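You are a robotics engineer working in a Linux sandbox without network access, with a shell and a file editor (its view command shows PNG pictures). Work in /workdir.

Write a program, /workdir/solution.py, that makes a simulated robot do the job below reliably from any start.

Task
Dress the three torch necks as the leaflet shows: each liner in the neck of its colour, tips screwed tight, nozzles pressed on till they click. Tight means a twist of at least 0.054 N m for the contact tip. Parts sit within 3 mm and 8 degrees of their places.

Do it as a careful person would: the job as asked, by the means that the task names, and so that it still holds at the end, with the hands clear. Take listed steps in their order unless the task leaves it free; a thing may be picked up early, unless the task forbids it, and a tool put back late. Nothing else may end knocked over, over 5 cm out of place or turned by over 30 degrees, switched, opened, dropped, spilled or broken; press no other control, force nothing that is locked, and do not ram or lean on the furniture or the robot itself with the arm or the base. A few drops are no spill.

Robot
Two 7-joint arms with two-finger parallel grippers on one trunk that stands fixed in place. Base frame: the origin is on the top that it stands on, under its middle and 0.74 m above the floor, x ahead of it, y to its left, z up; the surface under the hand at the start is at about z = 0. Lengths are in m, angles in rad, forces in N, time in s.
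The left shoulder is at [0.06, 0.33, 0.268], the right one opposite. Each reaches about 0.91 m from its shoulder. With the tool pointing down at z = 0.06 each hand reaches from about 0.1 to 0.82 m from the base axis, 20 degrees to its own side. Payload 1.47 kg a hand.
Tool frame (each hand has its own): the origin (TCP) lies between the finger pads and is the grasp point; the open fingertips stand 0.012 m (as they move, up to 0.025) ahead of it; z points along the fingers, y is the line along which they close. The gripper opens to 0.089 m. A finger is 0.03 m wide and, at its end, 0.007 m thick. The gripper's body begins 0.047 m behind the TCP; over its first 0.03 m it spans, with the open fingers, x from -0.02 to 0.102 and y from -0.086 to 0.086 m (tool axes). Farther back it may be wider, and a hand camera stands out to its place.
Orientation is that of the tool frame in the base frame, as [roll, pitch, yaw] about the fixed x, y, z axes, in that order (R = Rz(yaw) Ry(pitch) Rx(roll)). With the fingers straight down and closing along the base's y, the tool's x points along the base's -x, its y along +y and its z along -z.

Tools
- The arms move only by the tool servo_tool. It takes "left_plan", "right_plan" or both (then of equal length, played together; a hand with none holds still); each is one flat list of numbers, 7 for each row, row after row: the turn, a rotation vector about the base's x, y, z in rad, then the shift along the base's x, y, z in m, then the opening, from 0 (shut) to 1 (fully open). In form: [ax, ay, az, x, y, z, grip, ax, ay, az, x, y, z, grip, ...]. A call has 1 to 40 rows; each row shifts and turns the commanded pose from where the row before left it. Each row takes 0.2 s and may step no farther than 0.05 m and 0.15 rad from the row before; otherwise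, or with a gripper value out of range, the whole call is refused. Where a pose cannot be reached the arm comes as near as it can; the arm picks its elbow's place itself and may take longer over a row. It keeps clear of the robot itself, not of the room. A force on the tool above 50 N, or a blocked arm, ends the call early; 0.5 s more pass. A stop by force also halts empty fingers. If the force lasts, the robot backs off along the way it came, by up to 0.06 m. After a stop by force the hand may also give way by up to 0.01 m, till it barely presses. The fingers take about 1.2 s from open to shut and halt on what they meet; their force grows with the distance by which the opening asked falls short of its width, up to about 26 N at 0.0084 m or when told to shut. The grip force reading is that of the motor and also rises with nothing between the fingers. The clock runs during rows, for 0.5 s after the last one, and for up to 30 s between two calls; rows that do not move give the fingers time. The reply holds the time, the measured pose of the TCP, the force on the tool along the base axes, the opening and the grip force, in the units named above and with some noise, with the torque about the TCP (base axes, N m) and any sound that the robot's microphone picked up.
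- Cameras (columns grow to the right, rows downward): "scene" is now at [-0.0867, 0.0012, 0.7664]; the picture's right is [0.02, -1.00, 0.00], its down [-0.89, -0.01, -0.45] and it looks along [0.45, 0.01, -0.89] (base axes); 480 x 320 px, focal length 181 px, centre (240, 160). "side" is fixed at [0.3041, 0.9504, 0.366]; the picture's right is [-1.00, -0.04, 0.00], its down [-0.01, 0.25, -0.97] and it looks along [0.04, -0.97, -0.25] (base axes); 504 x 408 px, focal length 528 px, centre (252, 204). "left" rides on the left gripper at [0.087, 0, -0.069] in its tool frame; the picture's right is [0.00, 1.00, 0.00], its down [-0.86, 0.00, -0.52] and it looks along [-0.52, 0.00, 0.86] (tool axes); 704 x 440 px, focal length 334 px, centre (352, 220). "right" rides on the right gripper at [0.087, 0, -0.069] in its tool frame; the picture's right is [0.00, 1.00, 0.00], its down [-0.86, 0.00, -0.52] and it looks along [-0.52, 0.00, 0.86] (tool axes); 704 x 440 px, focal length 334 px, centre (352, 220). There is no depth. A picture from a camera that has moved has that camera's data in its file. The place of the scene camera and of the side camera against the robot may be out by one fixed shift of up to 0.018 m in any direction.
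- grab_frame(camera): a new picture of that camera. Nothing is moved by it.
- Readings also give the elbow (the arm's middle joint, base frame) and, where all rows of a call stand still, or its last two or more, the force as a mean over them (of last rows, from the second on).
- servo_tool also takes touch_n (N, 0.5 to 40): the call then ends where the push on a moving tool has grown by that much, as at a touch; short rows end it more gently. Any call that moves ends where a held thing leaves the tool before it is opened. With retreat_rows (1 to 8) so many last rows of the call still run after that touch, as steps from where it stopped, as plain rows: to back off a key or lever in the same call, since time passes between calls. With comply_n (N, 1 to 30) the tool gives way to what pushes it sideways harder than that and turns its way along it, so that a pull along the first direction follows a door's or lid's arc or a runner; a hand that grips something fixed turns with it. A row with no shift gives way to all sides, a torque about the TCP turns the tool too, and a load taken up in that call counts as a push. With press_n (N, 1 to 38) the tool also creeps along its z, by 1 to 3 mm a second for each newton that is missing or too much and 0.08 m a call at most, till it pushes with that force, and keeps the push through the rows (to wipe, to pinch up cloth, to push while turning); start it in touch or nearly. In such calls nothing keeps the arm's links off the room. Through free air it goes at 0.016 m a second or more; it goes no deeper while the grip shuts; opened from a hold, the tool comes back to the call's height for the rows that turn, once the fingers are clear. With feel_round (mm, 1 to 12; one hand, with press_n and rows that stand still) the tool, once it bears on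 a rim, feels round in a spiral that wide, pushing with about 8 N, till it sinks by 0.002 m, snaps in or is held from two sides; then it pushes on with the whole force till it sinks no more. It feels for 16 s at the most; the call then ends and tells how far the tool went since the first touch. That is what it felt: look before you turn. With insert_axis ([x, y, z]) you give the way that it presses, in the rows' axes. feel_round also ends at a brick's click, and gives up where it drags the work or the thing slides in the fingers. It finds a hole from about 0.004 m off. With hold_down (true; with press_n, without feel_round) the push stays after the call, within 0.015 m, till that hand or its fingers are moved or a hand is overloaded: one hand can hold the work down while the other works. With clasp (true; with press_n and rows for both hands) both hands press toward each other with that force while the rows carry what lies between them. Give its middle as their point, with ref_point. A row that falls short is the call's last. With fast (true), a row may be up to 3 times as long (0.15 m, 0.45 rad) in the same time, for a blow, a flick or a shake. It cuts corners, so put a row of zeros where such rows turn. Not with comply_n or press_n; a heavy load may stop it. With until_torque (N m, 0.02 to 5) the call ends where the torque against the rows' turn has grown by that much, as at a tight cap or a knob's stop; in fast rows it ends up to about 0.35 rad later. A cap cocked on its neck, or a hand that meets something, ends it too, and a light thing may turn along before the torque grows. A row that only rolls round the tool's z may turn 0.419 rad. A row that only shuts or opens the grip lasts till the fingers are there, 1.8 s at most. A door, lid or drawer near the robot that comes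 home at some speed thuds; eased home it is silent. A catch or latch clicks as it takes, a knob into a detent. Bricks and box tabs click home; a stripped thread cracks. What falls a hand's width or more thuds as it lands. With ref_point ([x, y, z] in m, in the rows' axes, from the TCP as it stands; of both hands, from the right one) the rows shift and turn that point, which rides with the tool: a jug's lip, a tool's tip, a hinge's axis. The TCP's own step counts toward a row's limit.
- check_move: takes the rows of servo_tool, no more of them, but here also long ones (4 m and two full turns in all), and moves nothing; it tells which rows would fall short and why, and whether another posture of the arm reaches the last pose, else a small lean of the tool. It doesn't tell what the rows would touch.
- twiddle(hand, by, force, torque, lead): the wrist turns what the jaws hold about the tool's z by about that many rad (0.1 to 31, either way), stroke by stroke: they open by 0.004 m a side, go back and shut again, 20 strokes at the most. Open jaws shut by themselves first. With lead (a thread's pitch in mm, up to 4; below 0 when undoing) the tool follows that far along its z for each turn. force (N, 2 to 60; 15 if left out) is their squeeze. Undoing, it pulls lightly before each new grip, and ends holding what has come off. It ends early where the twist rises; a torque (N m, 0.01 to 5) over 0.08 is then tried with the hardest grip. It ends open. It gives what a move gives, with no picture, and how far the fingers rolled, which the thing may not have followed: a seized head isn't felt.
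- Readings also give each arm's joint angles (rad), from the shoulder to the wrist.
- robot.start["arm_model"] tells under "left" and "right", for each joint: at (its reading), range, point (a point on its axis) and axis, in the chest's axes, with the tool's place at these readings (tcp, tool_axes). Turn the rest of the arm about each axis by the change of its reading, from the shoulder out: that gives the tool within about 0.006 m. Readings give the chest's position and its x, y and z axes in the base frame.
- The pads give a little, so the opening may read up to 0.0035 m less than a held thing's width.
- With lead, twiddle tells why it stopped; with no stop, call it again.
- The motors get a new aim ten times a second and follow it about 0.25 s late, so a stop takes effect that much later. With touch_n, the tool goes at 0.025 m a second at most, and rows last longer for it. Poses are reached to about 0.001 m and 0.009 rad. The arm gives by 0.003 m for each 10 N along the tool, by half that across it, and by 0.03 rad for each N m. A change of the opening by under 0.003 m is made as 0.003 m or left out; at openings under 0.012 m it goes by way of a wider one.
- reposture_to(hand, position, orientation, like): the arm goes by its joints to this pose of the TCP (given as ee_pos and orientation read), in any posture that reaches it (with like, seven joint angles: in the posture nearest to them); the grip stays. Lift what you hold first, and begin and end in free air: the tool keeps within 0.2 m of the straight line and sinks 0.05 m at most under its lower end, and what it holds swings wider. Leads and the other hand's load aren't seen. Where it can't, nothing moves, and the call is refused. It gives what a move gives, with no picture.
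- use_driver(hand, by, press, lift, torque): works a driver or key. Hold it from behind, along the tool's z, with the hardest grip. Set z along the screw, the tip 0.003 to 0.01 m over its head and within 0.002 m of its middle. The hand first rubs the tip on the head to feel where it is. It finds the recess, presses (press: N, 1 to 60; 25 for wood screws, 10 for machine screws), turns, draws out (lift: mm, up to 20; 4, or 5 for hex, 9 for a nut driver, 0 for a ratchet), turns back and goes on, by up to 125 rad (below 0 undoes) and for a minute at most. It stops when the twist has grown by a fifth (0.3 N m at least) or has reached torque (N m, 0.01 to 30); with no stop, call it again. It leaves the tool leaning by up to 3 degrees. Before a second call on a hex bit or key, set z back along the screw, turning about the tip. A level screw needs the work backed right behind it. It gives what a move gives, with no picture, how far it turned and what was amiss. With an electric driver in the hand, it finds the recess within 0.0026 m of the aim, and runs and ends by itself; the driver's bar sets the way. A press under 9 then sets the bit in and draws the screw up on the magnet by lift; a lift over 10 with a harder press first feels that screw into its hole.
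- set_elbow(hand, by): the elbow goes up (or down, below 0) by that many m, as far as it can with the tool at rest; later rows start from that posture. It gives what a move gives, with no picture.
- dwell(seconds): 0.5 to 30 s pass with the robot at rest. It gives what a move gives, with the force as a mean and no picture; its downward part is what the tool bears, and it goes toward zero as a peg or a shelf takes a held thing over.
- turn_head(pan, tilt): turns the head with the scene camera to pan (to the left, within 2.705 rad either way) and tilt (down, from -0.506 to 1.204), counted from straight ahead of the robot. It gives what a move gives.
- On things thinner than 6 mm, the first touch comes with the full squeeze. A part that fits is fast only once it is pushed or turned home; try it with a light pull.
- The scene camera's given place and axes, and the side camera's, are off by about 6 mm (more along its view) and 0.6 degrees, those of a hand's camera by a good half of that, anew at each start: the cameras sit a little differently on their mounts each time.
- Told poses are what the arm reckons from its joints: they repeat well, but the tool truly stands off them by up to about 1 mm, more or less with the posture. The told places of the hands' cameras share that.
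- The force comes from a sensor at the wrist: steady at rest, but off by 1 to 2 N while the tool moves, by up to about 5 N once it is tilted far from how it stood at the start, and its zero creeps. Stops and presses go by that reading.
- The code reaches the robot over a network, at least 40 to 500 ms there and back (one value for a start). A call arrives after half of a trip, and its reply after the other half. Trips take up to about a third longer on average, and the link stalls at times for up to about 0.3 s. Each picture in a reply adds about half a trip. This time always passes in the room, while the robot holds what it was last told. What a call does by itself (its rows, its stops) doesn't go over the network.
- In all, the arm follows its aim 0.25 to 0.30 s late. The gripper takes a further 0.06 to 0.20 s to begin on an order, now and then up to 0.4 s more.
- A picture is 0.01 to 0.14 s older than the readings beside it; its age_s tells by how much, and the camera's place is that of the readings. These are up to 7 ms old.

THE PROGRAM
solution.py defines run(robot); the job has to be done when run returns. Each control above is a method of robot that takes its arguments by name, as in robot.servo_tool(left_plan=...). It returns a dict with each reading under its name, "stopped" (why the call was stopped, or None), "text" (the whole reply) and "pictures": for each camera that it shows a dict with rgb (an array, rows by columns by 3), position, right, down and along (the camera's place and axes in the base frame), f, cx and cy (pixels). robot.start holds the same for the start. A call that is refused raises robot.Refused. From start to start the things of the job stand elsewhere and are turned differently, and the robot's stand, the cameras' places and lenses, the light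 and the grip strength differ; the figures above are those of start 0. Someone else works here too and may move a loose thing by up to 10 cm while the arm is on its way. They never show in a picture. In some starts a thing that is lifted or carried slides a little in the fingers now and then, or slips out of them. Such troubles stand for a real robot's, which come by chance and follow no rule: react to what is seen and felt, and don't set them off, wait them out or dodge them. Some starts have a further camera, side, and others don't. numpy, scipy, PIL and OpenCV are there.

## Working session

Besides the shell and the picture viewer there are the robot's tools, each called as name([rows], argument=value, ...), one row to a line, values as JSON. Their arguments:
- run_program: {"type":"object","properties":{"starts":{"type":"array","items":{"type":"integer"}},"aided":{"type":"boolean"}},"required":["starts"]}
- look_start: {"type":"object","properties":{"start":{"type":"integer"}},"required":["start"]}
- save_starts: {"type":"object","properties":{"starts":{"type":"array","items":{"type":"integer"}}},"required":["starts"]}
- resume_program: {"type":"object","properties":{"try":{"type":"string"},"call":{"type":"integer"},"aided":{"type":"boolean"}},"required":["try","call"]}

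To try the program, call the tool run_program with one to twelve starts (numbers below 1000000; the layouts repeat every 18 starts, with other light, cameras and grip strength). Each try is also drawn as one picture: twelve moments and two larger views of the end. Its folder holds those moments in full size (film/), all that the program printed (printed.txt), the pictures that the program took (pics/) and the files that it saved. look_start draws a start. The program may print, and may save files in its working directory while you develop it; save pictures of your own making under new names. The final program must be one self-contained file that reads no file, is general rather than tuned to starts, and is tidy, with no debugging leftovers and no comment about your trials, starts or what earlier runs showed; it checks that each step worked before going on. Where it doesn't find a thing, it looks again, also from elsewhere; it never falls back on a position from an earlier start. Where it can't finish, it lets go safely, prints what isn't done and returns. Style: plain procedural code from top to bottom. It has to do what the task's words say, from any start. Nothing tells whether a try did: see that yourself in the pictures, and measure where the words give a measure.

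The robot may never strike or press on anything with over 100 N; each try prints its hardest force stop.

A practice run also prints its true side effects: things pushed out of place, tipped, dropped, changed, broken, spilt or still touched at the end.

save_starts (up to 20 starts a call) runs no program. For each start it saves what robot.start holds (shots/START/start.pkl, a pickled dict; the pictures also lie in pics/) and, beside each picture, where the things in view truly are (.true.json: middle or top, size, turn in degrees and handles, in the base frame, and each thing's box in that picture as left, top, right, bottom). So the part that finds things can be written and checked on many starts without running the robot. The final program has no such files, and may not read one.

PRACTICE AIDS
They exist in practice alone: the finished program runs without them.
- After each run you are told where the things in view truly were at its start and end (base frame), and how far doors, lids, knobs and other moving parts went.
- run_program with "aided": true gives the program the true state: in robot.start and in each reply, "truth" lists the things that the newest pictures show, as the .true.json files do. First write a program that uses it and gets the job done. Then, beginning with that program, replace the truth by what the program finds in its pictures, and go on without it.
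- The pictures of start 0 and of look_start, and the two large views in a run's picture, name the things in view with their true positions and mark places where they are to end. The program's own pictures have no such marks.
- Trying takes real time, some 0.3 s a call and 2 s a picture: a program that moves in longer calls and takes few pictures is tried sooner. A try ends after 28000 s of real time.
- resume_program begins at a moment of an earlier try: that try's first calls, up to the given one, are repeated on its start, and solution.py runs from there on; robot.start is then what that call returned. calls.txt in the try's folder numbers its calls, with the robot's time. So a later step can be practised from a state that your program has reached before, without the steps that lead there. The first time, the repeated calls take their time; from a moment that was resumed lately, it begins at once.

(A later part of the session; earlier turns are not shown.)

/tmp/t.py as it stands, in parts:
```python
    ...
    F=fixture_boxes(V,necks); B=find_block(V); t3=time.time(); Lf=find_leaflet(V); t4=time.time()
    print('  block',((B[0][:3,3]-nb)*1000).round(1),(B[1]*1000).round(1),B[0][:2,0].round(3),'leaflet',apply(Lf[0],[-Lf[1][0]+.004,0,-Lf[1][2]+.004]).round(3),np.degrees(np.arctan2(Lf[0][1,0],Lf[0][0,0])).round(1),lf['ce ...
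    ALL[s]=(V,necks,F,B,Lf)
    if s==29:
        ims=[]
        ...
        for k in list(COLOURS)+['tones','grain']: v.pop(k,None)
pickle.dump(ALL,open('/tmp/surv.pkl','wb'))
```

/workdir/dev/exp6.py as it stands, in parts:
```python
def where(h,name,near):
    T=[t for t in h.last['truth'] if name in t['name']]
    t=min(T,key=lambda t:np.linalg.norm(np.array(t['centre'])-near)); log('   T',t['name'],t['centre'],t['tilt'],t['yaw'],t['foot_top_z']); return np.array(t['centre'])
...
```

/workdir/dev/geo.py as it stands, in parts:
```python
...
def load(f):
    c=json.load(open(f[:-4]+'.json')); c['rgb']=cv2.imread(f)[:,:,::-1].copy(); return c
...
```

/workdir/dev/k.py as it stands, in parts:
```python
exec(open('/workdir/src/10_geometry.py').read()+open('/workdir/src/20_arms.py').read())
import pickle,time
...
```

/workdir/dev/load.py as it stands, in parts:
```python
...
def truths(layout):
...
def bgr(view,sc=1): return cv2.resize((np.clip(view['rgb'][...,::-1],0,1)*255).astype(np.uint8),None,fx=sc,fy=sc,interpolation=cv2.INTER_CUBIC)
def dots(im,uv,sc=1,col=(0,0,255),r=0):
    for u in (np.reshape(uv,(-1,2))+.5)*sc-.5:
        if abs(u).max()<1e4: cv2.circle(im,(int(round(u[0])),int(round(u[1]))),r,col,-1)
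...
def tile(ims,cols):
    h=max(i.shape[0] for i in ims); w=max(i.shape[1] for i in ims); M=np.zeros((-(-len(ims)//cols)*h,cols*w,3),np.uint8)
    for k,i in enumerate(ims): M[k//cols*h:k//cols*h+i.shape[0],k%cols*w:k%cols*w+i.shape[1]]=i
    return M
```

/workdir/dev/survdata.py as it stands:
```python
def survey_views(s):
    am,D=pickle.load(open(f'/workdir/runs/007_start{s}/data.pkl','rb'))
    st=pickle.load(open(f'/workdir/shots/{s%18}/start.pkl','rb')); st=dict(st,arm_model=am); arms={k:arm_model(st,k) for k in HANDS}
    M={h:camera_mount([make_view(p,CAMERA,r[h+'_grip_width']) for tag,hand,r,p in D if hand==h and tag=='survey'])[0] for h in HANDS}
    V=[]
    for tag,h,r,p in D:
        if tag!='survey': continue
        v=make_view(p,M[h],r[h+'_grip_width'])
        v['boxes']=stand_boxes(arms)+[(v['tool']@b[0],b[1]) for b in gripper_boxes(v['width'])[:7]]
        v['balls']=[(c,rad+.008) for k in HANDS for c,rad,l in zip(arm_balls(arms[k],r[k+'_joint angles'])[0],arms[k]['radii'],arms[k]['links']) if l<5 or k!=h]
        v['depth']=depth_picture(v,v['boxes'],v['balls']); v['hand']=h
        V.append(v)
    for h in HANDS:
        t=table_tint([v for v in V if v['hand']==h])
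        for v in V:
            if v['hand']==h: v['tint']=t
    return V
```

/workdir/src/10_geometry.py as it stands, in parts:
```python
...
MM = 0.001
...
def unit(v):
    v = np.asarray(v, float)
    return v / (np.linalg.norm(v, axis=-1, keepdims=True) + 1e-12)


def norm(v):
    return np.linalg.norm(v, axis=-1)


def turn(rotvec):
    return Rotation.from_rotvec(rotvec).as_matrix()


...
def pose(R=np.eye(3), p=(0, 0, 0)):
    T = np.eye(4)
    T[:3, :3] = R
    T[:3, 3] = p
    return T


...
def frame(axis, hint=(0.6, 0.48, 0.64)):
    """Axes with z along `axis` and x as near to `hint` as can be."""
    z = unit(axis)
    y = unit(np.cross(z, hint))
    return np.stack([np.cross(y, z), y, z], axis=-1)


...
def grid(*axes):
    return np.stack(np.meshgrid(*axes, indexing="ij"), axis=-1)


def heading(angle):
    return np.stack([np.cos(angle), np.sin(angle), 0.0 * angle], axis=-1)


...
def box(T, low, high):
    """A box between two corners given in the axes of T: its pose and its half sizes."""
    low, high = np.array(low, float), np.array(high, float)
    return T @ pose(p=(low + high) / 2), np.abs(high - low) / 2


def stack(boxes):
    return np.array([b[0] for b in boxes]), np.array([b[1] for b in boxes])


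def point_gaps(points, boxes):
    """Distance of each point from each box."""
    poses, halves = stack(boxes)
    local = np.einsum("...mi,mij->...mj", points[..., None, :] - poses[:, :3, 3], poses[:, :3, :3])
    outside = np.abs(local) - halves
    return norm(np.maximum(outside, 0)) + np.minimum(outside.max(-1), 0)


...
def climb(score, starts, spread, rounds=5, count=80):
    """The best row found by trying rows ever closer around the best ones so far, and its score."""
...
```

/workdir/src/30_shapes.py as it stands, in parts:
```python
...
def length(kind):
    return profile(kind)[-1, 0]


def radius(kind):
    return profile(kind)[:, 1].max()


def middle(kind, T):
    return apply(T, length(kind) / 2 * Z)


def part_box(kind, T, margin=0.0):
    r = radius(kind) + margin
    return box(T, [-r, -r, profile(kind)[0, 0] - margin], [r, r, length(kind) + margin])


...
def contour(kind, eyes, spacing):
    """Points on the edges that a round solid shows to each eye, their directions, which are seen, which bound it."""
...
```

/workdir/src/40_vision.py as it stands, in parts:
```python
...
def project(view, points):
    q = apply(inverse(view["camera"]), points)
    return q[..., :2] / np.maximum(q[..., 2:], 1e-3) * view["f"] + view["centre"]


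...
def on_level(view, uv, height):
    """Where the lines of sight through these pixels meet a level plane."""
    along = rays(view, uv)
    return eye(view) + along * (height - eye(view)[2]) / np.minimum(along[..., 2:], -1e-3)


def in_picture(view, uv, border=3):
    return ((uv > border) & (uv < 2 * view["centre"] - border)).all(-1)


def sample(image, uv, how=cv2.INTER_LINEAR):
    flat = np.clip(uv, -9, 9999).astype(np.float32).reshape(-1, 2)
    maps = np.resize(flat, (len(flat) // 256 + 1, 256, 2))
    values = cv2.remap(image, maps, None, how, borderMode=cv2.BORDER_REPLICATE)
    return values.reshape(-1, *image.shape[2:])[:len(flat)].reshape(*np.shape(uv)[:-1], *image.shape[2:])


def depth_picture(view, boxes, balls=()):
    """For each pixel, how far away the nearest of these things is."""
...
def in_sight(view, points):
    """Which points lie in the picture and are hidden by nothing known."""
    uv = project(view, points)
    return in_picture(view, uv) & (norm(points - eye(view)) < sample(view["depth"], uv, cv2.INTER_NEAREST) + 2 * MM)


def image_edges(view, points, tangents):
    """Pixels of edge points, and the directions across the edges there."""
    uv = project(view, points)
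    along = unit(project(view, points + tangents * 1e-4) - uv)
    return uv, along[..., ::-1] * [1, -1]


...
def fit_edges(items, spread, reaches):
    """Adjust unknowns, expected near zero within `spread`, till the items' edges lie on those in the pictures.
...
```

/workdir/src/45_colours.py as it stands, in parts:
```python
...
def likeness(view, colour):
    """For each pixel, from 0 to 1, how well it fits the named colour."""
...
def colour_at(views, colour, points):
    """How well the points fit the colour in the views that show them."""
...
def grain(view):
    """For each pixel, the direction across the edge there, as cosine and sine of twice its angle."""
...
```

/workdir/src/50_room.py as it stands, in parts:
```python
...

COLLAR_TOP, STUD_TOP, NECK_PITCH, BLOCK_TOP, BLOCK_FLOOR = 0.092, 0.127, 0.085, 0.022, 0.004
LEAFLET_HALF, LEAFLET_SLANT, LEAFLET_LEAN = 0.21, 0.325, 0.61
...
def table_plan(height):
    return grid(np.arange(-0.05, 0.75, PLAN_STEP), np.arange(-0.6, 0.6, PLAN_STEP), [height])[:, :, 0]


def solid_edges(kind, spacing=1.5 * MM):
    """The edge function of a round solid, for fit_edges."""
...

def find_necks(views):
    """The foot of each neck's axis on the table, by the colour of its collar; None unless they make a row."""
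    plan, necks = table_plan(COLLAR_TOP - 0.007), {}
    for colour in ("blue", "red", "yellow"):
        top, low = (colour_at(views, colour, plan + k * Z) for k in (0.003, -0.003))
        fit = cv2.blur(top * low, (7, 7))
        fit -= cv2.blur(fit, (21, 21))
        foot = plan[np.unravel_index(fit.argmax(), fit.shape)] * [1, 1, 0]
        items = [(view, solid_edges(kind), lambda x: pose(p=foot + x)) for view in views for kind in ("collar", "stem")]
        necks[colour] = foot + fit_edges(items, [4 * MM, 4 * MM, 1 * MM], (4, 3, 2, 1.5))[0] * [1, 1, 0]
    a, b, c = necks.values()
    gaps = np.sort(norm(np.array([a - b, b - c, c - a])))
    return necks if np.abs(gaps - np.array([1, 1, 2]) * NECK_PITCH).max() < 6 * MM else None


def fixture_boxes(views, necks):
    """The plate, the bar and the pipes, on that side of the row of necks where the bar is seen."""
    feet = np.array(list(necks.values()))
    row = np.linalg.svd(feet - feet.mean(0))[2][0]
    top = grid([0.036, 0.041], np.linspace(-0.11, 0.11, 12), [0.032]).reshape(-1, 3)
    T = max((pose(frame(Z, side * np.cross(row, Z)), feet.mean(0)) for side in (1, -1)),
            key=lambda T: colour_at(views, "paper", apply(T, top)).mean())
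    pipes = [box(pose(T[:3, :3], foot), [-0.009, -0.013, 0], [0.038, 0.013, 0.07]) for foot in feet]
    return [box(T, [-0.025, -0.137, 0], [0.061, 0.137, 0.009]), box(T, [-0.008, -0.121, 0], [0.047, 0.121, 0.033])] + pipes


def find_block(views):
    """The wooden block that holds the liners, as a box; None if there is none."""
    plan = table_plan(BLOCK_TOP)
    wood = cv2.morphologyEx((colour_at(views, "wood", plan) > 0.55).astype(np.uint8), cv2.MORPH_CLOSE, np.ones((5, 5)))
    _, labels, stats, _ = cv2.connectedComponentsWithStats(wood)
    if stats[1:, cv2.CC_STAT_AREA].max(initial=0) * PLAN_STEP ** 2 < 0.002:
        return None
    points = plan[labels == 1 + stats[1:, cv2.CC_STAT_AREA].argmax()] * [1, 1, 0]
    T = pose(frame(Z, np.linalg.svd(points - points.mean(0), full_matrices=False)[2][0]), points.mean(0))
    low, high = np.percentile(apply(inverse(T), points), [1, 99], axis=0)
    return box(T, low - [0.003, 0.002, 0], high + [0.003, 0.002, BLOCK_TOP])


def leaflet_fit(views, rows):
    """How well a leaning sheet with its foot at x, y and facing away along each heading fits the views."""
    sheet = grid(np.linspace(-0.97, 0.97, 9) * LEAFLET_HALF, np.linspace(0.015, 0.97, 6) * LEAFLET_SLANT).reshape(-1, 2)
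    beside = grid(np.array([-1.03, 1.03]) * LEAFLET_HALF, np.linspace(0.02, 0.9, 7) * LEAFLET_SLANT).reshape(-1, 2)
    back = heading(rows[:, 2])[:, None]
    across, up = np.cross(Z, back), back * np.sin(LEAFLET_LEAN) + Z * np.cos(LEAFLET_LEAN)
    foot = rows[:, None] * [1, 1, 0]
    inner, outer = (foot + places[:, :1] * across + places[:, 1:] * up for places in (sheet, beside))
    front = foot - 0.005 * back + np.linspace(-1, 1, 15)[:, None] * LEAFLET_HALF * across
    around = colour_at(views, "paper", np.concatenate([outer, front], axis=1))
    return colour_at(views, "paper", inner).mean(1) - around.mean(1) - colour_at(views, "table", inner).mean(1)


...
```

View /workdir/v/m.png

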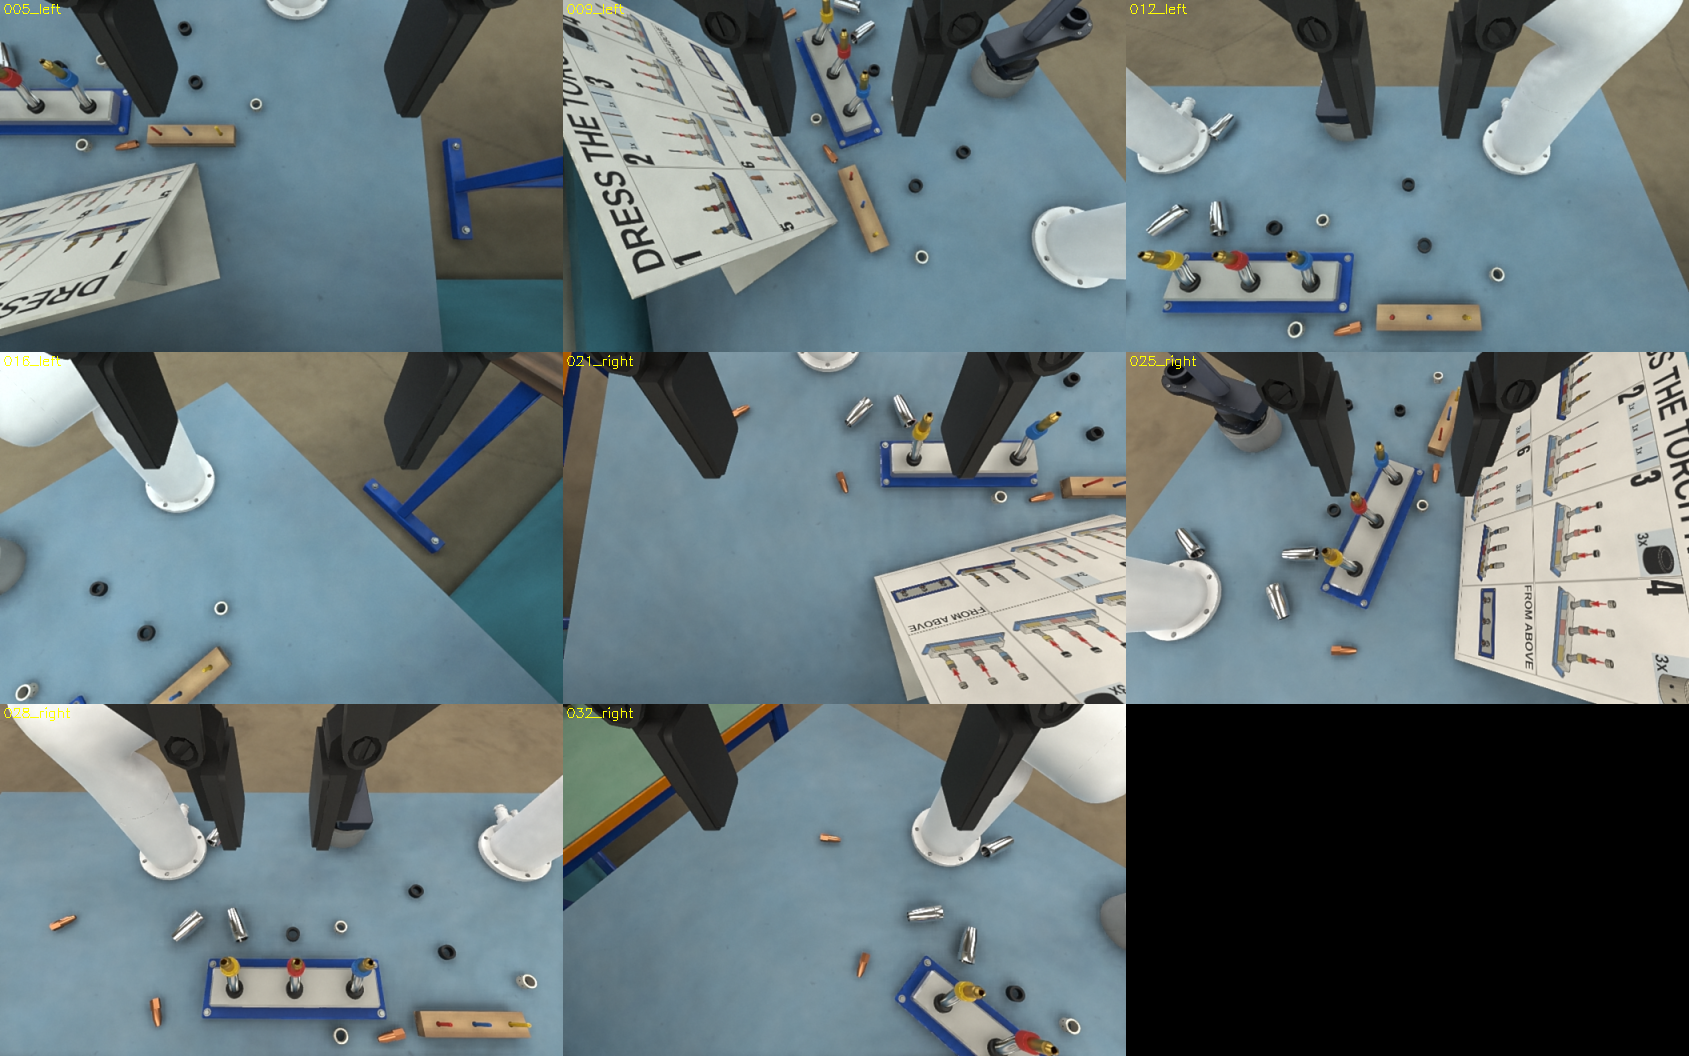

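```bash
cd /workdir; cat > /tmp/t2.py <<'EOF'
exec(open('/workdir/dev/load.py').read()); exec(open('/workdir/dev/survdata.py').read())
for s in (0,29):
    V=survey_views(s); plan=table_plan(.085)
    for colour in ("blue", "red", "yellow"):
        top, low = (colour_at(V, colour, plan + k * Z) for k in (0.003, -0.003))
        fit = cv2.blur(top * low, (7, 7)); fit -= cv2.blur(fit, (21, 21)); o=[]
        for k in range(4):
            i=np.unravel_index(fit.argmax(), fit.shape); o.append((plan[i][:2].round(3).tolist(),round(float(fit[i]),2))); fit[norm(plan-plan[i])<.03]=-1
        print(s,colour,o)
EOF
OMP_NUM_THREADS=1 python /tmp/t2.py
```

```text
0 blue [([0.58, -0.555], 0.31), ([0.184, -0.555], 0.29), ([0.34, 0.135], 0.23), ([0.145, -0.6], 0.21)]
0 red [([0.34, 0.048], 0.37), ([0.655, 0.219], 0.02), ([0.694, -0.081], 0.01), ([0.7, -0.03], 0.01)]
0 yellow [([0.34, -0.036], 0.58), ([0.049, -0.579], 0.08), ([0.409, 0.339], 0.01), ([0.334, 0.075], 0.01)]
29 blue [([0.412, 0.543], 0.44), ([0.289, -0.015], 0.36), ([0.502, 0.54], 0.29), ([0.442, 0.543], 0.21)]
29 red [([0.292, -0.099], 0.37), ([0.49, -0.099], 0.01), ([0.526, 0.096], 0.01), ([0.655, -0.192], 0.01)]
29 yellow [([0.289, -0.186], 0.5), ([0.277, -0.036], 0.01), ([0.28, 0.003], 0.01), ([0.367, 0.21], 0.01)]
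```

```bash
cd /workdir; python - <<'EOF'
s=open('src/50_room.py').read()
a=s.index('def find_necks'); b=s.index('def fixture_boxes')
s=s[:a]+'''def collar_spots(views, colour):
    """The places where a collar of this colour may stand, each with its likelihood."""
    plan = table_plan(COLLAR_TOP - 0.007)
    top, low = (colour_at(views, colour, plan + k * Z) for k in (0.003, -0.003))
    fit = cv2.blur(top * low, (7, 7))
    fit -= cv2.blur(fit, (21, 21))
    peak = (fit == cv2.dilate(fit, np.ones((15, 15)))) & (fit > 0.05)
    return list(zip(plan[peak] * [1, 1, 0], fit[peak]))


def find_necks(views):
    """The foot of each neck's axis on the table, by the colour of its collar; None unless they make a row."""
    rows = []
    for (a, fit_a), (b, fit_b), (c, fit_c) in product(*(collar_spots(views, colour) for colour in NECK_COLOURS)):
        gaps = np.sort(norm(np.array([a - b, b - c, c - a])))
        if np.abs(gaps - np.array([1, 1, 2]) * NECK_PITCH).max() < 9 * MM:
            rows.append((fit_a + fit_b + fit_c, (a, b, c)))
    if not rows:
        return None
    necks = {}
    for colour, foot in zip(NECK_COLOURS, max(rows, key=lambda row: row[0])[1]):
        items = [(view, solid_edges(kind), lambda x: pose(p=foot + x)) for view in views for kind in ("collar", "stem")]
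        necks[colour] = foot + fit_edges(items, [4 * MM, 4 * MM, 1 * MM], (4, 3, 2, 1.5))[0] * [1, 1, 0]
    return necks


'''+s[b:]
s=s.replace('COLLAR_TOP, STUD_TOP,','NECK_COLOURS = ("blue", "red", "yellow")\nCOLLAR_TOP, STUD_TOP,')
open('src/50_room.py','w').write(s)
s=open('src/10_geometry.py').read()
s="from itertools import product\n\n"+s
open('src/10_geometry.py','w').write(s)
EOF
OMP_NUM_THREADS=1 python /tmp/t.py
```

```text
0 {'blue': array([-0. , 84.7,  0. ]), 'red': array([-0. ,  0.1,  0. ]), 'yellow': array([ -0.3, -84.8,   0. ])}
  block [-447.6 -105.8    7. ] [146.3  10.   11. ] [-0.005  1.   ] leaflet [0.48  0.068 0.   ] 2.8 [0.614, 0.065, 0.133] 3.0 [1.5 0.8 0.1 0.2]
20 {'blue': array([ 1. , 84.4,  0. ]), 'red': array([ 1.5, -0.8,  0. ]), 'yellow': array([  1.7, -85.3,   0. ])}
  block [ 2.  -2.5  7. ] [73.5 17.1 11. ] [0.002 1.   ] leaflet [0.425 0.122 0.   ] -9.7 [0.518, 0.104, 0.133] -9.0 [1.5 0.8 0.1 0.2]
29 {'blue': array([ 0.1, 85.7,  0. ]), 'red': array([-0.1,  0.4,  0. ]), 'yellow': array([ -0.6, -84.5,   0. ])}
  block [-258.7  418.3    7. ] [148.3  31.5  11. ] [ 0.999 -0.036] leaflet [ 0.452 -0.051  0.   ] 14.3 [0.545, -0.024, 0.133] 14.0 [1.5 0.8 0.1 0.2]
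31 {'blue': array([ 0.2, 85.2,  0. ]), 'red': array([-0.1,  0. ,  0. ]), 'yellow': array([  0.2, -84.9,   0. ])}
  block [-0.1 -0.5  7. ] [73.5 17.4 11. ] [-0.009  1.   ] leaflet [ 0.479 -0.088  0.   ] -0.1 [0.577, -0.089, 0.133] 0.0 [1.5 0.7 0.1 0.2]
33 {'blue': array([ 0.3, 85.2,  0. ]), 'red': array([-0.4,  0.1,  0. ]), 'yellow': array([ -0.6, -85. ,   0. ])}
  block [-284.5  435.5    7. ] [171.9  63.   11. ] [ 0.999 -0.033] leaflet [ 0.521 -0.199  0.   ] -10.1 [0.617, -0.212, 0.133] -9.0 [1.4 0.7 0.1 0.2]
```

```bash
cd /workdir; python - <<'EOF'
s=open('src/50_room.py').read()
a=s.index('def find_block'); b=s.index('def leaflet_fit')
s=s[:a]+'''def block_fit(views, rows):
    """How well a wooden block at x, y and along each heading fits the views."""
    along = heading(rows[:, 2])[:, None]
    across = np.cross(Z, along)
    places = grid(np.linspace(-0.073, 0.073, 10), [-0.014, 0.014]).reshape(-1, 2)
    border = np.vstack([places * [1, 1.3], grid([-0.079, 0.079], np.linspace(-0.012, 0.012, 5)).reshape(-1, 2)])
    inner, outer = (rows[:, None] * [1, 1, 0] + BLOCK_TOP * Z + p[:, :1] * along + p[:, 1:] * across for p in (places, border))
    return colour_at(views, "wood", inner).mean(1) + colour_at(views, "table", outer).mean(1)


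def find_block(views):
    """The wooden block that holds the liners, as a box; None if there is none."""
    plan = table_plan(BLOCK_TOP)[::3, ::3]
    spots = plan[colour_at(views, "wood", plan) > 0.55]
    starts = [(x, y, bearing) for x, y, _ in spots for bearing in np.arange(0, np.pi, 0.26)] + [(0, 0, 0)]
    (x, y, bearing), fit = climb(lambda rows: block_fit(views, rows), starts, [0.006, 0.006, 0.1], 6)
    return box(pose(turn(bearing * Z), [x, y, 0]), [-0.076, -0.017, 0], [0.076, 0.017, BLOCK_TOP]) if fit > 0.9 else None


'''+s[b:]
open('src/50_room.py','w').write(s)
EOF
sed -i 's/if s==29:/if s==0:/' /tmp/t.py; OMP_NUM_THREADS=1 python /tmp/t.py
```

```text
0 {'blue': array([-0. , 84.7,  0. ]), 'red': array([-0. ,  0.1,  0. ]), 'yellow': array([ -0.3, -84.8,   0. ])}
  block [-1.2 -4.   7. ] [76. 17. 11.] [-0.001  1.   ] leaflet [0.48  0.068 0.   ] 2.8 [0.614, 0.065, 0.133] 3.0 [1.4 0.8 0.2 0.2]
20 {'blue': array([ 1. , 84.4,  0. ]), 'red': array([ 1.5, -0.8,  0. ]), 'yellow': array([  1.7, -85.3,   0. ])}
  block [0.1 0.9 7. ] [76. 17. 11.] [-0.001  1.   ] leaflet [0.425 0.122 0.   ] -9.7 [0.518, 0.104, 0.133] -9.0 [1.4 0.6 0.1 0.2]
29 {'blue': array([ 0.1, 85.7,  0. ]), 'red': array([-0.1,  0.4,  0. ]), 'yellow': array([ -0.6, -84.5,   0. ])}
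  block [-0.1  2.7  7. ] [76. 17. 11.] [-0.001  1.   ] leaflet [ 0.452 -0.051  0.   ] 14.3 [0.545, -0.024, 0.133] 14.0 [1.4 0.7 0.2 0.2]
31 {'blue': array([ 0.2, 85.2,  0. ]), 'red': array([-0.1,  0. ,  0. ]), 'yellow': array([  0.2, -84.9,   0. ])}
  block [-0.4 10.9  7. ] [76. 17. 11.] [-0.007  1.   ] leaflet [ 0.479 -0.088  0.   ] -0.1 [0.577, -0.089, 0.133] 0.0 [1.4 0.7 0.1 0.2]
33 {'blue': array([ 0.3, 85.2,  0. ]), 'red': array([-0.4,  0.1,  0. ]), 'yellow': array([ -0.6, -85. ,   0. ])}
  block [2.1 3.2 7. ] [76. 17. 11.] [-0.009  1.   ] leaflet [ 0.521 -0.199  0.   ] -10.1 [0.617, -0.212, 0.133] -9.0 [1.4 0.7 0.5 0.2]
```

View /workdir/v/m.png

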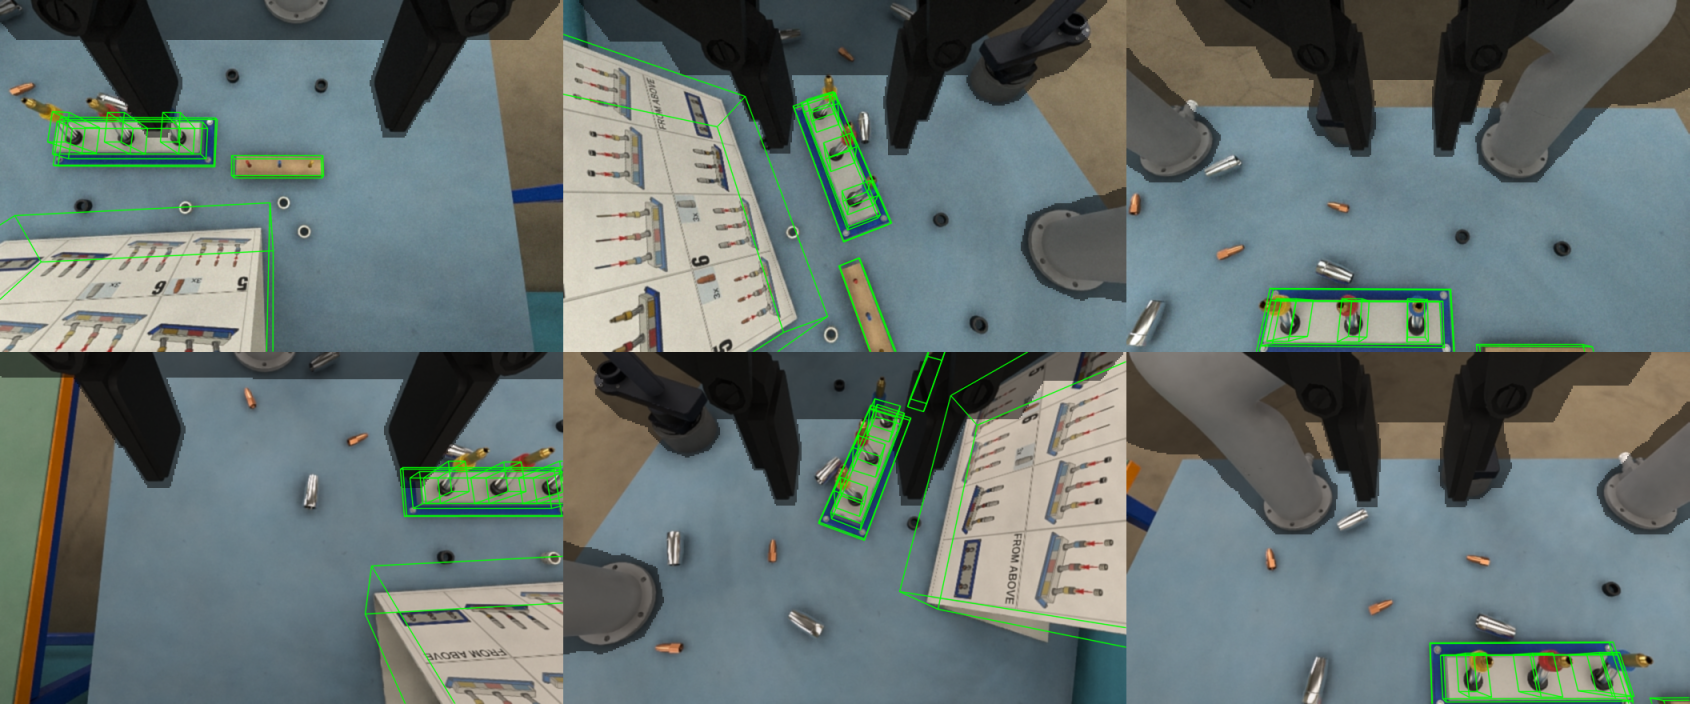

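```bash
cd /workdir; python - <<'EOF'
s=open('src/50_room.py').read()
a=s.index('def block_fit')
s=s[:a]+'''def find_rectangle(views, colour, face, half, margin, starts):
    """Where a flat face of one colour stands: the pose of its foot on the table, or None.

    `face` is the pose of its middle over that foot; the search begins at the rows of x, y and heading in `starts`.
    """
    steps = np.linspace(-0.94, 0.94, 12)
    rim = np.vstack([grid(steps, [-1, 1], [0]).reshape(-1, 3), grid([-1, 1], steps, [0]).reshape(-1, 3)])
    outward = np.trunc(rim)
    rim = rim * [*half, 0]

    def score(rows):
        along = heading(rows[:, 2])[:, None]
        core, inner, outer = (rows[:, None] * [1, 1, 0] + p[:, :1] * along + p[:, 1:2] * np.cross(Z, along) + p[:, 2:] * Z
                              for p in (apply(face, q) for q in (0.6 * rim, rim - margin * outward, rim + margin * outward)))
        return (0.5 * colour_at(views, colour, core) + colour_at(views, colour, inner) - colour_at(views, "table", inner)
                - colour_at(views, colour, outer) + 0.5 * colour_at(views, "table", outer)).mean(1)

    def edges(view, T):
        seen = in_sight(view, apply(T, rim))
        return rim[seen], np.cross(Z, outward)[seen]

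    def foot(row):
        return pose(turn(row[2] * Z), row * [1, 1, 0])

    row, fit = climb(score, starts, [3 * margin, 3 * margin, 0.15], 7, 200)
    items = [(view, edges, lambda x: foot(row + x) @ face) for view in views]
    return foot(row + fit_edges(items, [margin, margin, 0.03], (8, 5, 3, 2))[0]) if fit > 0.5 else None


def find_block(views):
    """The wooden block that holds the liners, as a box."""
    plan = table_plan(BLOCK_TOP)[::4, ::4]
    spots = np.vstack([plan[colour_at(views, "wood", plan) > 0.55], np.zeros(3)])
    starts = [(x, y, bearing) for x, y, _ in spots for bearing in np.arange(0, np.pi, 0.26)]
    T = find_rectangle(views, "wood", pose(p=BLOCK_TOP * Z), (0.075, 0.016), 0.004, starts)
    return None if T is None else box(T, [-0.076, -0.017, 0], [0.076, 0.017, BLOCK_TOP])


def find_leaflet(views):
    """The standing leaflet, as a slab behind its face."""
    lean = pose(turn((LEAFLET_LEAN - np.pi / 2) * Y))
    starts = grid(np.arange(0.2, 0.75, 0.03), np.arange(-0.45, 0.5, 0.06), np.linspace(-0.8, 0.8, 7)).reshape(-1, 3)
    T = find_rectangle(views, "paper", lean @ pose(p=LEAFLET_SLANT / 2 * X), (LEAFLET_SLANT / 2, LEAFLET_HALF), 0.008, starts)
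    side = LEAFLET_HALF + 0.006
    return None if T is None else box(T @ lean, [-0.004, -side, -0.12], [LEAFLET_SLANT + 0.008, side, 0.004])
'''
open('src/50_room.py','w').write(s)
EOF
sed -i 's/\[-Lf\[1\]\[0\]+.004,0,-Lf\[1\]\[2\]+.004\]/[-Lf[1][0]+.004,0,Lf[1][2]-.004]/' /tmp/t.py; OMP_NUM_THREADS=1 python /tmp/t.py | grep block
cat > src/55_parts.py <<'EOF'


# ---------------------------------------------------------------- finding the loose parts

def as_row(kind, T):
    """A pose as the row that the searches work on: the part's middle, then its axis."""
    return np.concatenate([middle(kind, T), T[:3, 2]])


def as_pose(kind, row):
    return pose(frame(row[3:]), row[:3] - unit(row[3:]) * length(kind) / 2)


def outline_fit(view, kind, rows, surround=True):
    """How well the part's edges, its colour and the table around it fit the view, for each row; 1 at best."""
    axes = frame(rows[:, 3:])
    feet = rows[:, :3] - axes[..., 2] * length(kind) / 2
    pixel = norm(rows[0, :3] - eye(view)) / view["f"]
    points, tangents, seen, bounding = contour(kind, np.einsum("ni,nij->nj", eye(view) - feet, axes),
                                               np.clip(4 * pixel, 2 * MM, 3.5 * MM))
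    points, tangents = (np.einsum("nij,npj->npi", axes, v) for v in (points, tangents))
    points += feet[:, None]
    uv, normals = image_edges(view, points, tangents)
    shown = seen & in_sight(view, points)
    doubled = np.stack([normals[..., 0] ** 2 - normals[..., 1] ** 2, 2 * normals[..., 0] * normals[..., 1]], -1)
    weights = shown * np.where(bounding, 1, 0.5)
    fit = ((sample(grain(view), uv) * doubled).sum(-1) * weights).sum(1) / (weights.sum(1) + 0.1 * seen.sum(1))
    if kind == "nozzle" and not surround:
        return fit
    inward = project(view, rows[:, :3])[:, None] - uv
    normals *= np.sign((normals * inward).sum(-1, keepdims=True))
    own = likeness(view, PAINT[kind])
    inner = (sample(own, uv + 1.5 * normals) + sample(own, uv + 0.4 * inward * (normals ** 0))) / 2
    outer = sample(own, uv - 2.5 * normals)
    if surround:
        bare = sample(view["depth"], uv - 2.5 * normals, cv2.INTER_NEAREST) > 8
        outer = np.where(bare, 1 - sample(likeness(view, "table"), uv - 2.5 * normals), outer if "liner" in kind else 0.3)
    weights = shown & bounding
    return (fit + ((inner - outer) * weights).sum(1) / (weights.sum(1) + 0.1 * seen.sum(1))) / 2


def rests(kind):
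    """The ways a part comes to rest: the height of its middle, and its axis' rise."""
    if "liner" in kind:
        return [(BLOCK_FLOOR + length(kind) / 2, 1), (radius(kind), 0)]
    return [(length(kind) / 2, 1), (radius(kind), 0)] + [(length(kind) / 2, -1)] * (kind == "nozzle")


def best_rest(view, kind, uv):
    """The resting pose near this pixel that fits the view best, as a row, and its fit."""
    found = []
    for height, rise in rests(kind):
        centre = on_level(view, uv, height)
        reach = 0.12 * length(kind) + 1.5 * MM
        axes = [rise * Z] if rise else heading(np.arange(0, 2 * np.pi, 0.2))
        spread = np.array([reach, reach, 0, 0, 0, 0] if rise else [reach, reach, 0, 0.15, 0.15, 0])
        starts = [np.concatenate([centre, axis]) for axis in axes]
        row, fit = climb(lambda rows: outline_fit(view, kind, rows), starts, spread, 4, 30 if rise else 48)
        if kind in ("tip", "nozzle") and not rise:
            row, fit = max((climb(lambda rows: outline_fit(view, kind, rows), [row * [1, 1, 1, k, k, k]], spread / 3, 3, 30)
                            for k in (1, -1)), key=lambda pair: pair[1])
        found.append((row, fit))
    return max(found, key=lambda pair: pair[1])


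def blobs(view, kind, covered):
    """The middles of the patches of this part's colour and size that nothing known explains."""
    mask = (likeness(view, PAINT[kind]) > 0.5) & ~covered
    mask = cv2.morphologyEx(mask.astype(np.uint8), cv2.MORPH_CLOSE, np.ones((3, 3)))
    _, _, stats, centres = cv2.connectedComponentsWithStats(mask)
    for area, uv in zip(stats[1:, cv2.CC_STAT_AREA], centres[1:]):
        place = on_level(view, uv, radius(kind))
        away = norm(place - eye(view))
        size = area * (away / view["f"]) ** 2 / (2 * radius(kind) * max(length(kind), 1.5 * radius(kind)))
        if 0.2 < size < 3 and away < 0.7 and eye(view)[2] > 0.4 * away and -0.12 < place[0] < 0.8 and in_picture(view, uv, 12):
            yield uv


def detect_parts(view, block, known=()):
    """The parts that one view shows besides the known ones, as (fit, kind, pose), the best first."""
    explained = depth_picture(view, [part_box(kind, T, 1 * MM) for kind, T in known]) < 8
    clutter = view["depth"] < 8
    on_block = depth_picture(view, [block] if block else []) <= view["depth"]
    found = []
    for kind in PAINT:
        covered = explained | (clutter & ~on_block if "liner" in kind else clutter)
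        for uv in blobs(view, kind, covered):
            row, fit = best_rest(view, kind, uv)
            found.append((fit, kind, as_pose(kind, row)))
    kept = []
    for fit, kind, T in sorted(found, key=lambda entry: -entry[0]):
        if fit > 0.1 and not any(overlap(kind, T, other, U) for _, other, U in kept):
            kept.append((fit, kind, T))
    return kept


def overlap(kind, T, other, U):
    """Whether two parts in these poses would take up the same room."""
    return min(point_gaps(middle(kind, T), [part_box(other, U)])[0], point_gaps(middle(other, U), [part_box(kind, T)])[0]) < 1 * MM
EOF
cat > /tmp/t3.py <<'EOF'
exec(open('/workdir/dev/load.py').read())
ALL=pickle.load(open('/tmp/surv.pkl','rb')); R={}; FP=[]; miss=[]; t=time.time(); crops=[]
def crop(v,k,T,txt):
    uv=project(v,middle(k,T)).astype(int); im=bgr(v,3); dots(im,project(v,apply(T,solid_edges(k,.002)(v,T)[0])),3)
    im=cv2.copyMakeBorder(im,120,120,120,120,0)[uv[1]*3:uv[1]*3+240,uv[0]*3:uv[0]*3+240].copy(); cv2.putText(im,txt,(2,12),0,.45,(0,255,255),1); crops.append(im)
for s,(V,necks,F,B,Lf) in ALL.items():
    tr=[x for x in truths(s) if x[0]!='leaflet']
    for i,v in enumerate(V):
        v['depth']=depth_picture(v,v['boxes']+F+[B,Lf]+[box(pose(p=p),[-.012,-.012,.06],[.012,.012,.128]) for p in necks.values()],v['balls'])
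        det=detect_parts(v,B); got=set()
        for fit,k,T in det:
            c=[(norm(middle(k,T)-middle(kk,U)),j) for j,(kk,U) in enumerate(tr) if kk==k]
            if c and min(c)[0]<.012:
                j=min(c)[1]; got.add(j); ang=np.degrees(np.arccos(np.clip(T[:3,2]@tr[j][1][:3,2],-1,1))); R.setdefault(k,[]).append((fit,min(c)[0]*1000,ang))
                if ang>20: crop(v,k,T,'ang %s %.2f'%(k,fit))
            else:
                FP.append((round(fit,2),k))
                if fit>.3: crop(v,k,T,'FP %s %.2f'%(k,fit))
        for j,(k,U) in enumerate(tr):
            if j not in got and in_sight(v,middle(k,U)+.01*Z) and in_picture(v,project(v,middle(k,U)),15) and norm(eye(v)-U[:3,3])<.65: miss.append(k); crop(v,k,U,'miss '+k)
print((time.time()-t)/40)
for k,r in R.items():
    r=np.array(r); print(k,len(r),'miss',miss.count(k),'fit',np.percentile(r[:,0],[0,10,50,90]).round(2),'mm',np.percentile(r[:,1],[50,90,100]).round(1),'deg',np.percentile(r[:,2],[50,90,100]).round(0))
print(sorted(FP)[::-1][:25],len(FP),len(crops))
cv2.imwrite('v/m.png',cv2.resize(tile(crops[:60],10),None,fx=.7,fy=.7,interpolation=cv2.INTER_AREA))
EOF
OMP_NUM_THREADS=1 python /tmp/t3.py
```

```text
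  block [-0.9  2.5  7. ] [76. 17. 11.] [0.002 1.   ] leaflet [0.518 0.063 0.   ] 2.9 [0.614, 0.065, 0.133] 3.0 [1.4 0.8 0.9 0.7]
  block [ 1.  -0.2  7. ] [76. 17. 11.] [0. 1.] leaflet [0.425 0.123 0.   ] -9.3 [0.518, 0.104, 0.133] -9.0 [1.4 0.7 0.4 0.7]
  block [-0.   2.5  7. ] [76. 17. 11.] [-0.  1.] leaflet [ 0.452 -0.051  0.   ] 14.5 [0.545, -0.024, 0.133] 14.0 [1.4 0.8 0.6 0.8]
  block [-1.2  2.6  7. ] [76. 17. 11.] [-0.003  1.   ] leaflet [ 0.482 -0.09   0.   ] -0.2 [0.577, -0.089, 0.133] 0.0 [1.4 0.7 0.4 0.7]
  block [1.  2.9 7. ] [76. 17. 11.] [0.006 1.   ] leaflet [ 0.522 -0.199  0.   ] -9.5 [0.617, -0.212, 0.133] -9.0 [1.4 0.7 1.2 0.7]Traceback (most recent call last):
  File "/tmp/t3.py", line 20, in <module>
    if j not in got and in_sight(v,middle(k,U)+.01*Z) and in_picture(v,project(v,middle(k,U)),15) and norm(eye(v)-U[:3,3])<.65: miss.append(k); crop(v,k,U,'miss '+k)
                        ~~~~~~~~^^^^^^^^^^^^^^^^^^^^^
  File "/workdir/src/40_vision.py", line 69, in in_sight
    return in_picture(view, uv) & (norm(points - eye(view)) < sample(view["depth"], uv, cv2.INTER_NEAREST) + 2 * MM)
                                                              ~~~~~~^^^^^^^^^^^^^^^^^^^^^^^^^^^^^^^^^^^^^^
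  File "/workdir/src/40_vision.py", line 46, in sample
    return values.reshape(-1, *image.shape[2:])[:len(flat)].reshape(*np.shape(uv)[:-1], *image.shape[2:])
           ~~~~~~~~~~~~~~~~~~~~~~~~~~~~~~~~~~~~~~~~~~~~~~~~~~~~~~~~^^^^^^^^^^^^^^^^^^^^^^^^^^^^^^^^^^^^^^
TypeError: reshape() takes exactly 1 argument (0 given)
```

```bash
cd /workdir; sed -i 's/\.reshape(\*np.shape(uv)\[:-1\], \*image.shape\[2:\])/.reshape(np.shape(uv)[:-1] + image.shape[2:])/' src/40_vision.py; sed -i 's/ \* (normals \*\* 0)//' src/55_parts.py; OMP_NUM_THREADS=1 python /tmp/t3.py
```

```text
Traceback (most recent call last):
  File "/tmp/t3.py", line 18, in <module>
    if fit>.3: crop(v,k,T,'FP %s %.2f'%(k,fit))
               ~~~~^^^^^^^^^^^^^^^^^^^^^^^^^^^^
  File "/tmp/t3.py", line 5, in crop
    im=cv2.copyMakeBorder(im,120,120,120,120,0)[uv[1]*3:uv[1]*3+240,uv[0]*3:uv[0]*3+240].copy(); cv2.putText(im,txt,(2,12),0,.45,(0,255,255),1); crops.append(im)
                                                                                                 ~~~~~~~~~~~^^^^^^^^^^^^^^^^^^^^^^^^^^^^^^^^^^^
cv2.error: OpenCV(4.12.0) :-1: error: (-5:Bad argument) in function 'putText'
> Overload resolution failed:
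>  - Layout of the output array img is incompatible with cv::Mat
>  - Expected Ptr<cv::UMat> for argument 'img'
```

```bash
cd /workdir; sed -i 's/uv=project(v,middle(k,T)).astype(int);/uv=np.clip(project(v,middle(k,T)),0,[703,439]).astype(int);/' /tmp/t3.py; OMP_NUM_THREADS=1 python /tmp/t3.py
```

```text
0.5845589160919189
diffuser 57 miss 7 fit [0.54 0.71 0.76 0.82] mm [1.8 2.9 4.5] deg [0. 0. 0.]
ring 68 miss 0 fit [0.53 0.74 0.79 0.8 ] mm [1.2 3.3 7.8] deg [ 0.  0. 90.]
tip 61 miss 1 fit [0.42 0.56 0.6  0.64] mm [1.5 2.7 4.5] deg [1. 2. 6.]
nozzle 52 miss 8 fit [0.26 0.35 0.41 0.49] mm [ 2.5  4.9 11.5] deg [  4. 175. 180.]
red liner 11 miss 10 fit [0.53 0.55 0.65 0.73] mm [1.2 2.  3. ] deg [0. 0. 0.]
yellow liner 11 miss 6 fit [0.54 0.58 0.63 0.66] mm [1.5 2.6 3.6] deg [0. 0. 0.]
blue liner 4 miss 16 fit [0.46 0.49 0.59 0.7 ] mm [0.8 2.9 3.7] deg [0. 0. 0.]
[(np.float64(0.74), 'blue liner'), (np.float64(0.73), 'blue liner'), (np.float64(0.73), 'blue liner'), (np.float64(0.59), 'nozzle'), (np.float64(0.58), 'diffuser'), (np.float64(0.57), 'tip'), (np.float64(0.57), 'nozzle'), (np.float64(0.57), 'diffuser'), (np.float64(0.55), 'diffuser'), (np.float64(0.53), 'nozzle'), (np.float64(0.5), 'diffuser'), (np.float64(0.5), 'blue liner'), (np.float64(0.48), 'diffuser'), (np.float64(0.46), 'blue liner'), (np.float64(0.45), 'nozzle'), (np.float64(0.45), 'nozzle'), (np.float64(0.45), 'nozzle'), (np.float64(0.44), 'nozzle'), (np.float64(0.44), 'nozzle'), (np.float64(0.44), 'diffuser'), (np.float64(0.43), 'diffuser'), (np.float64(0.42), 'nozzle'), (np.float64(0.41), 'nozzle'), (np.float64(0.41), 'nozzle'), (np.float64(0.41), 'diffuser')] 80 116
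```

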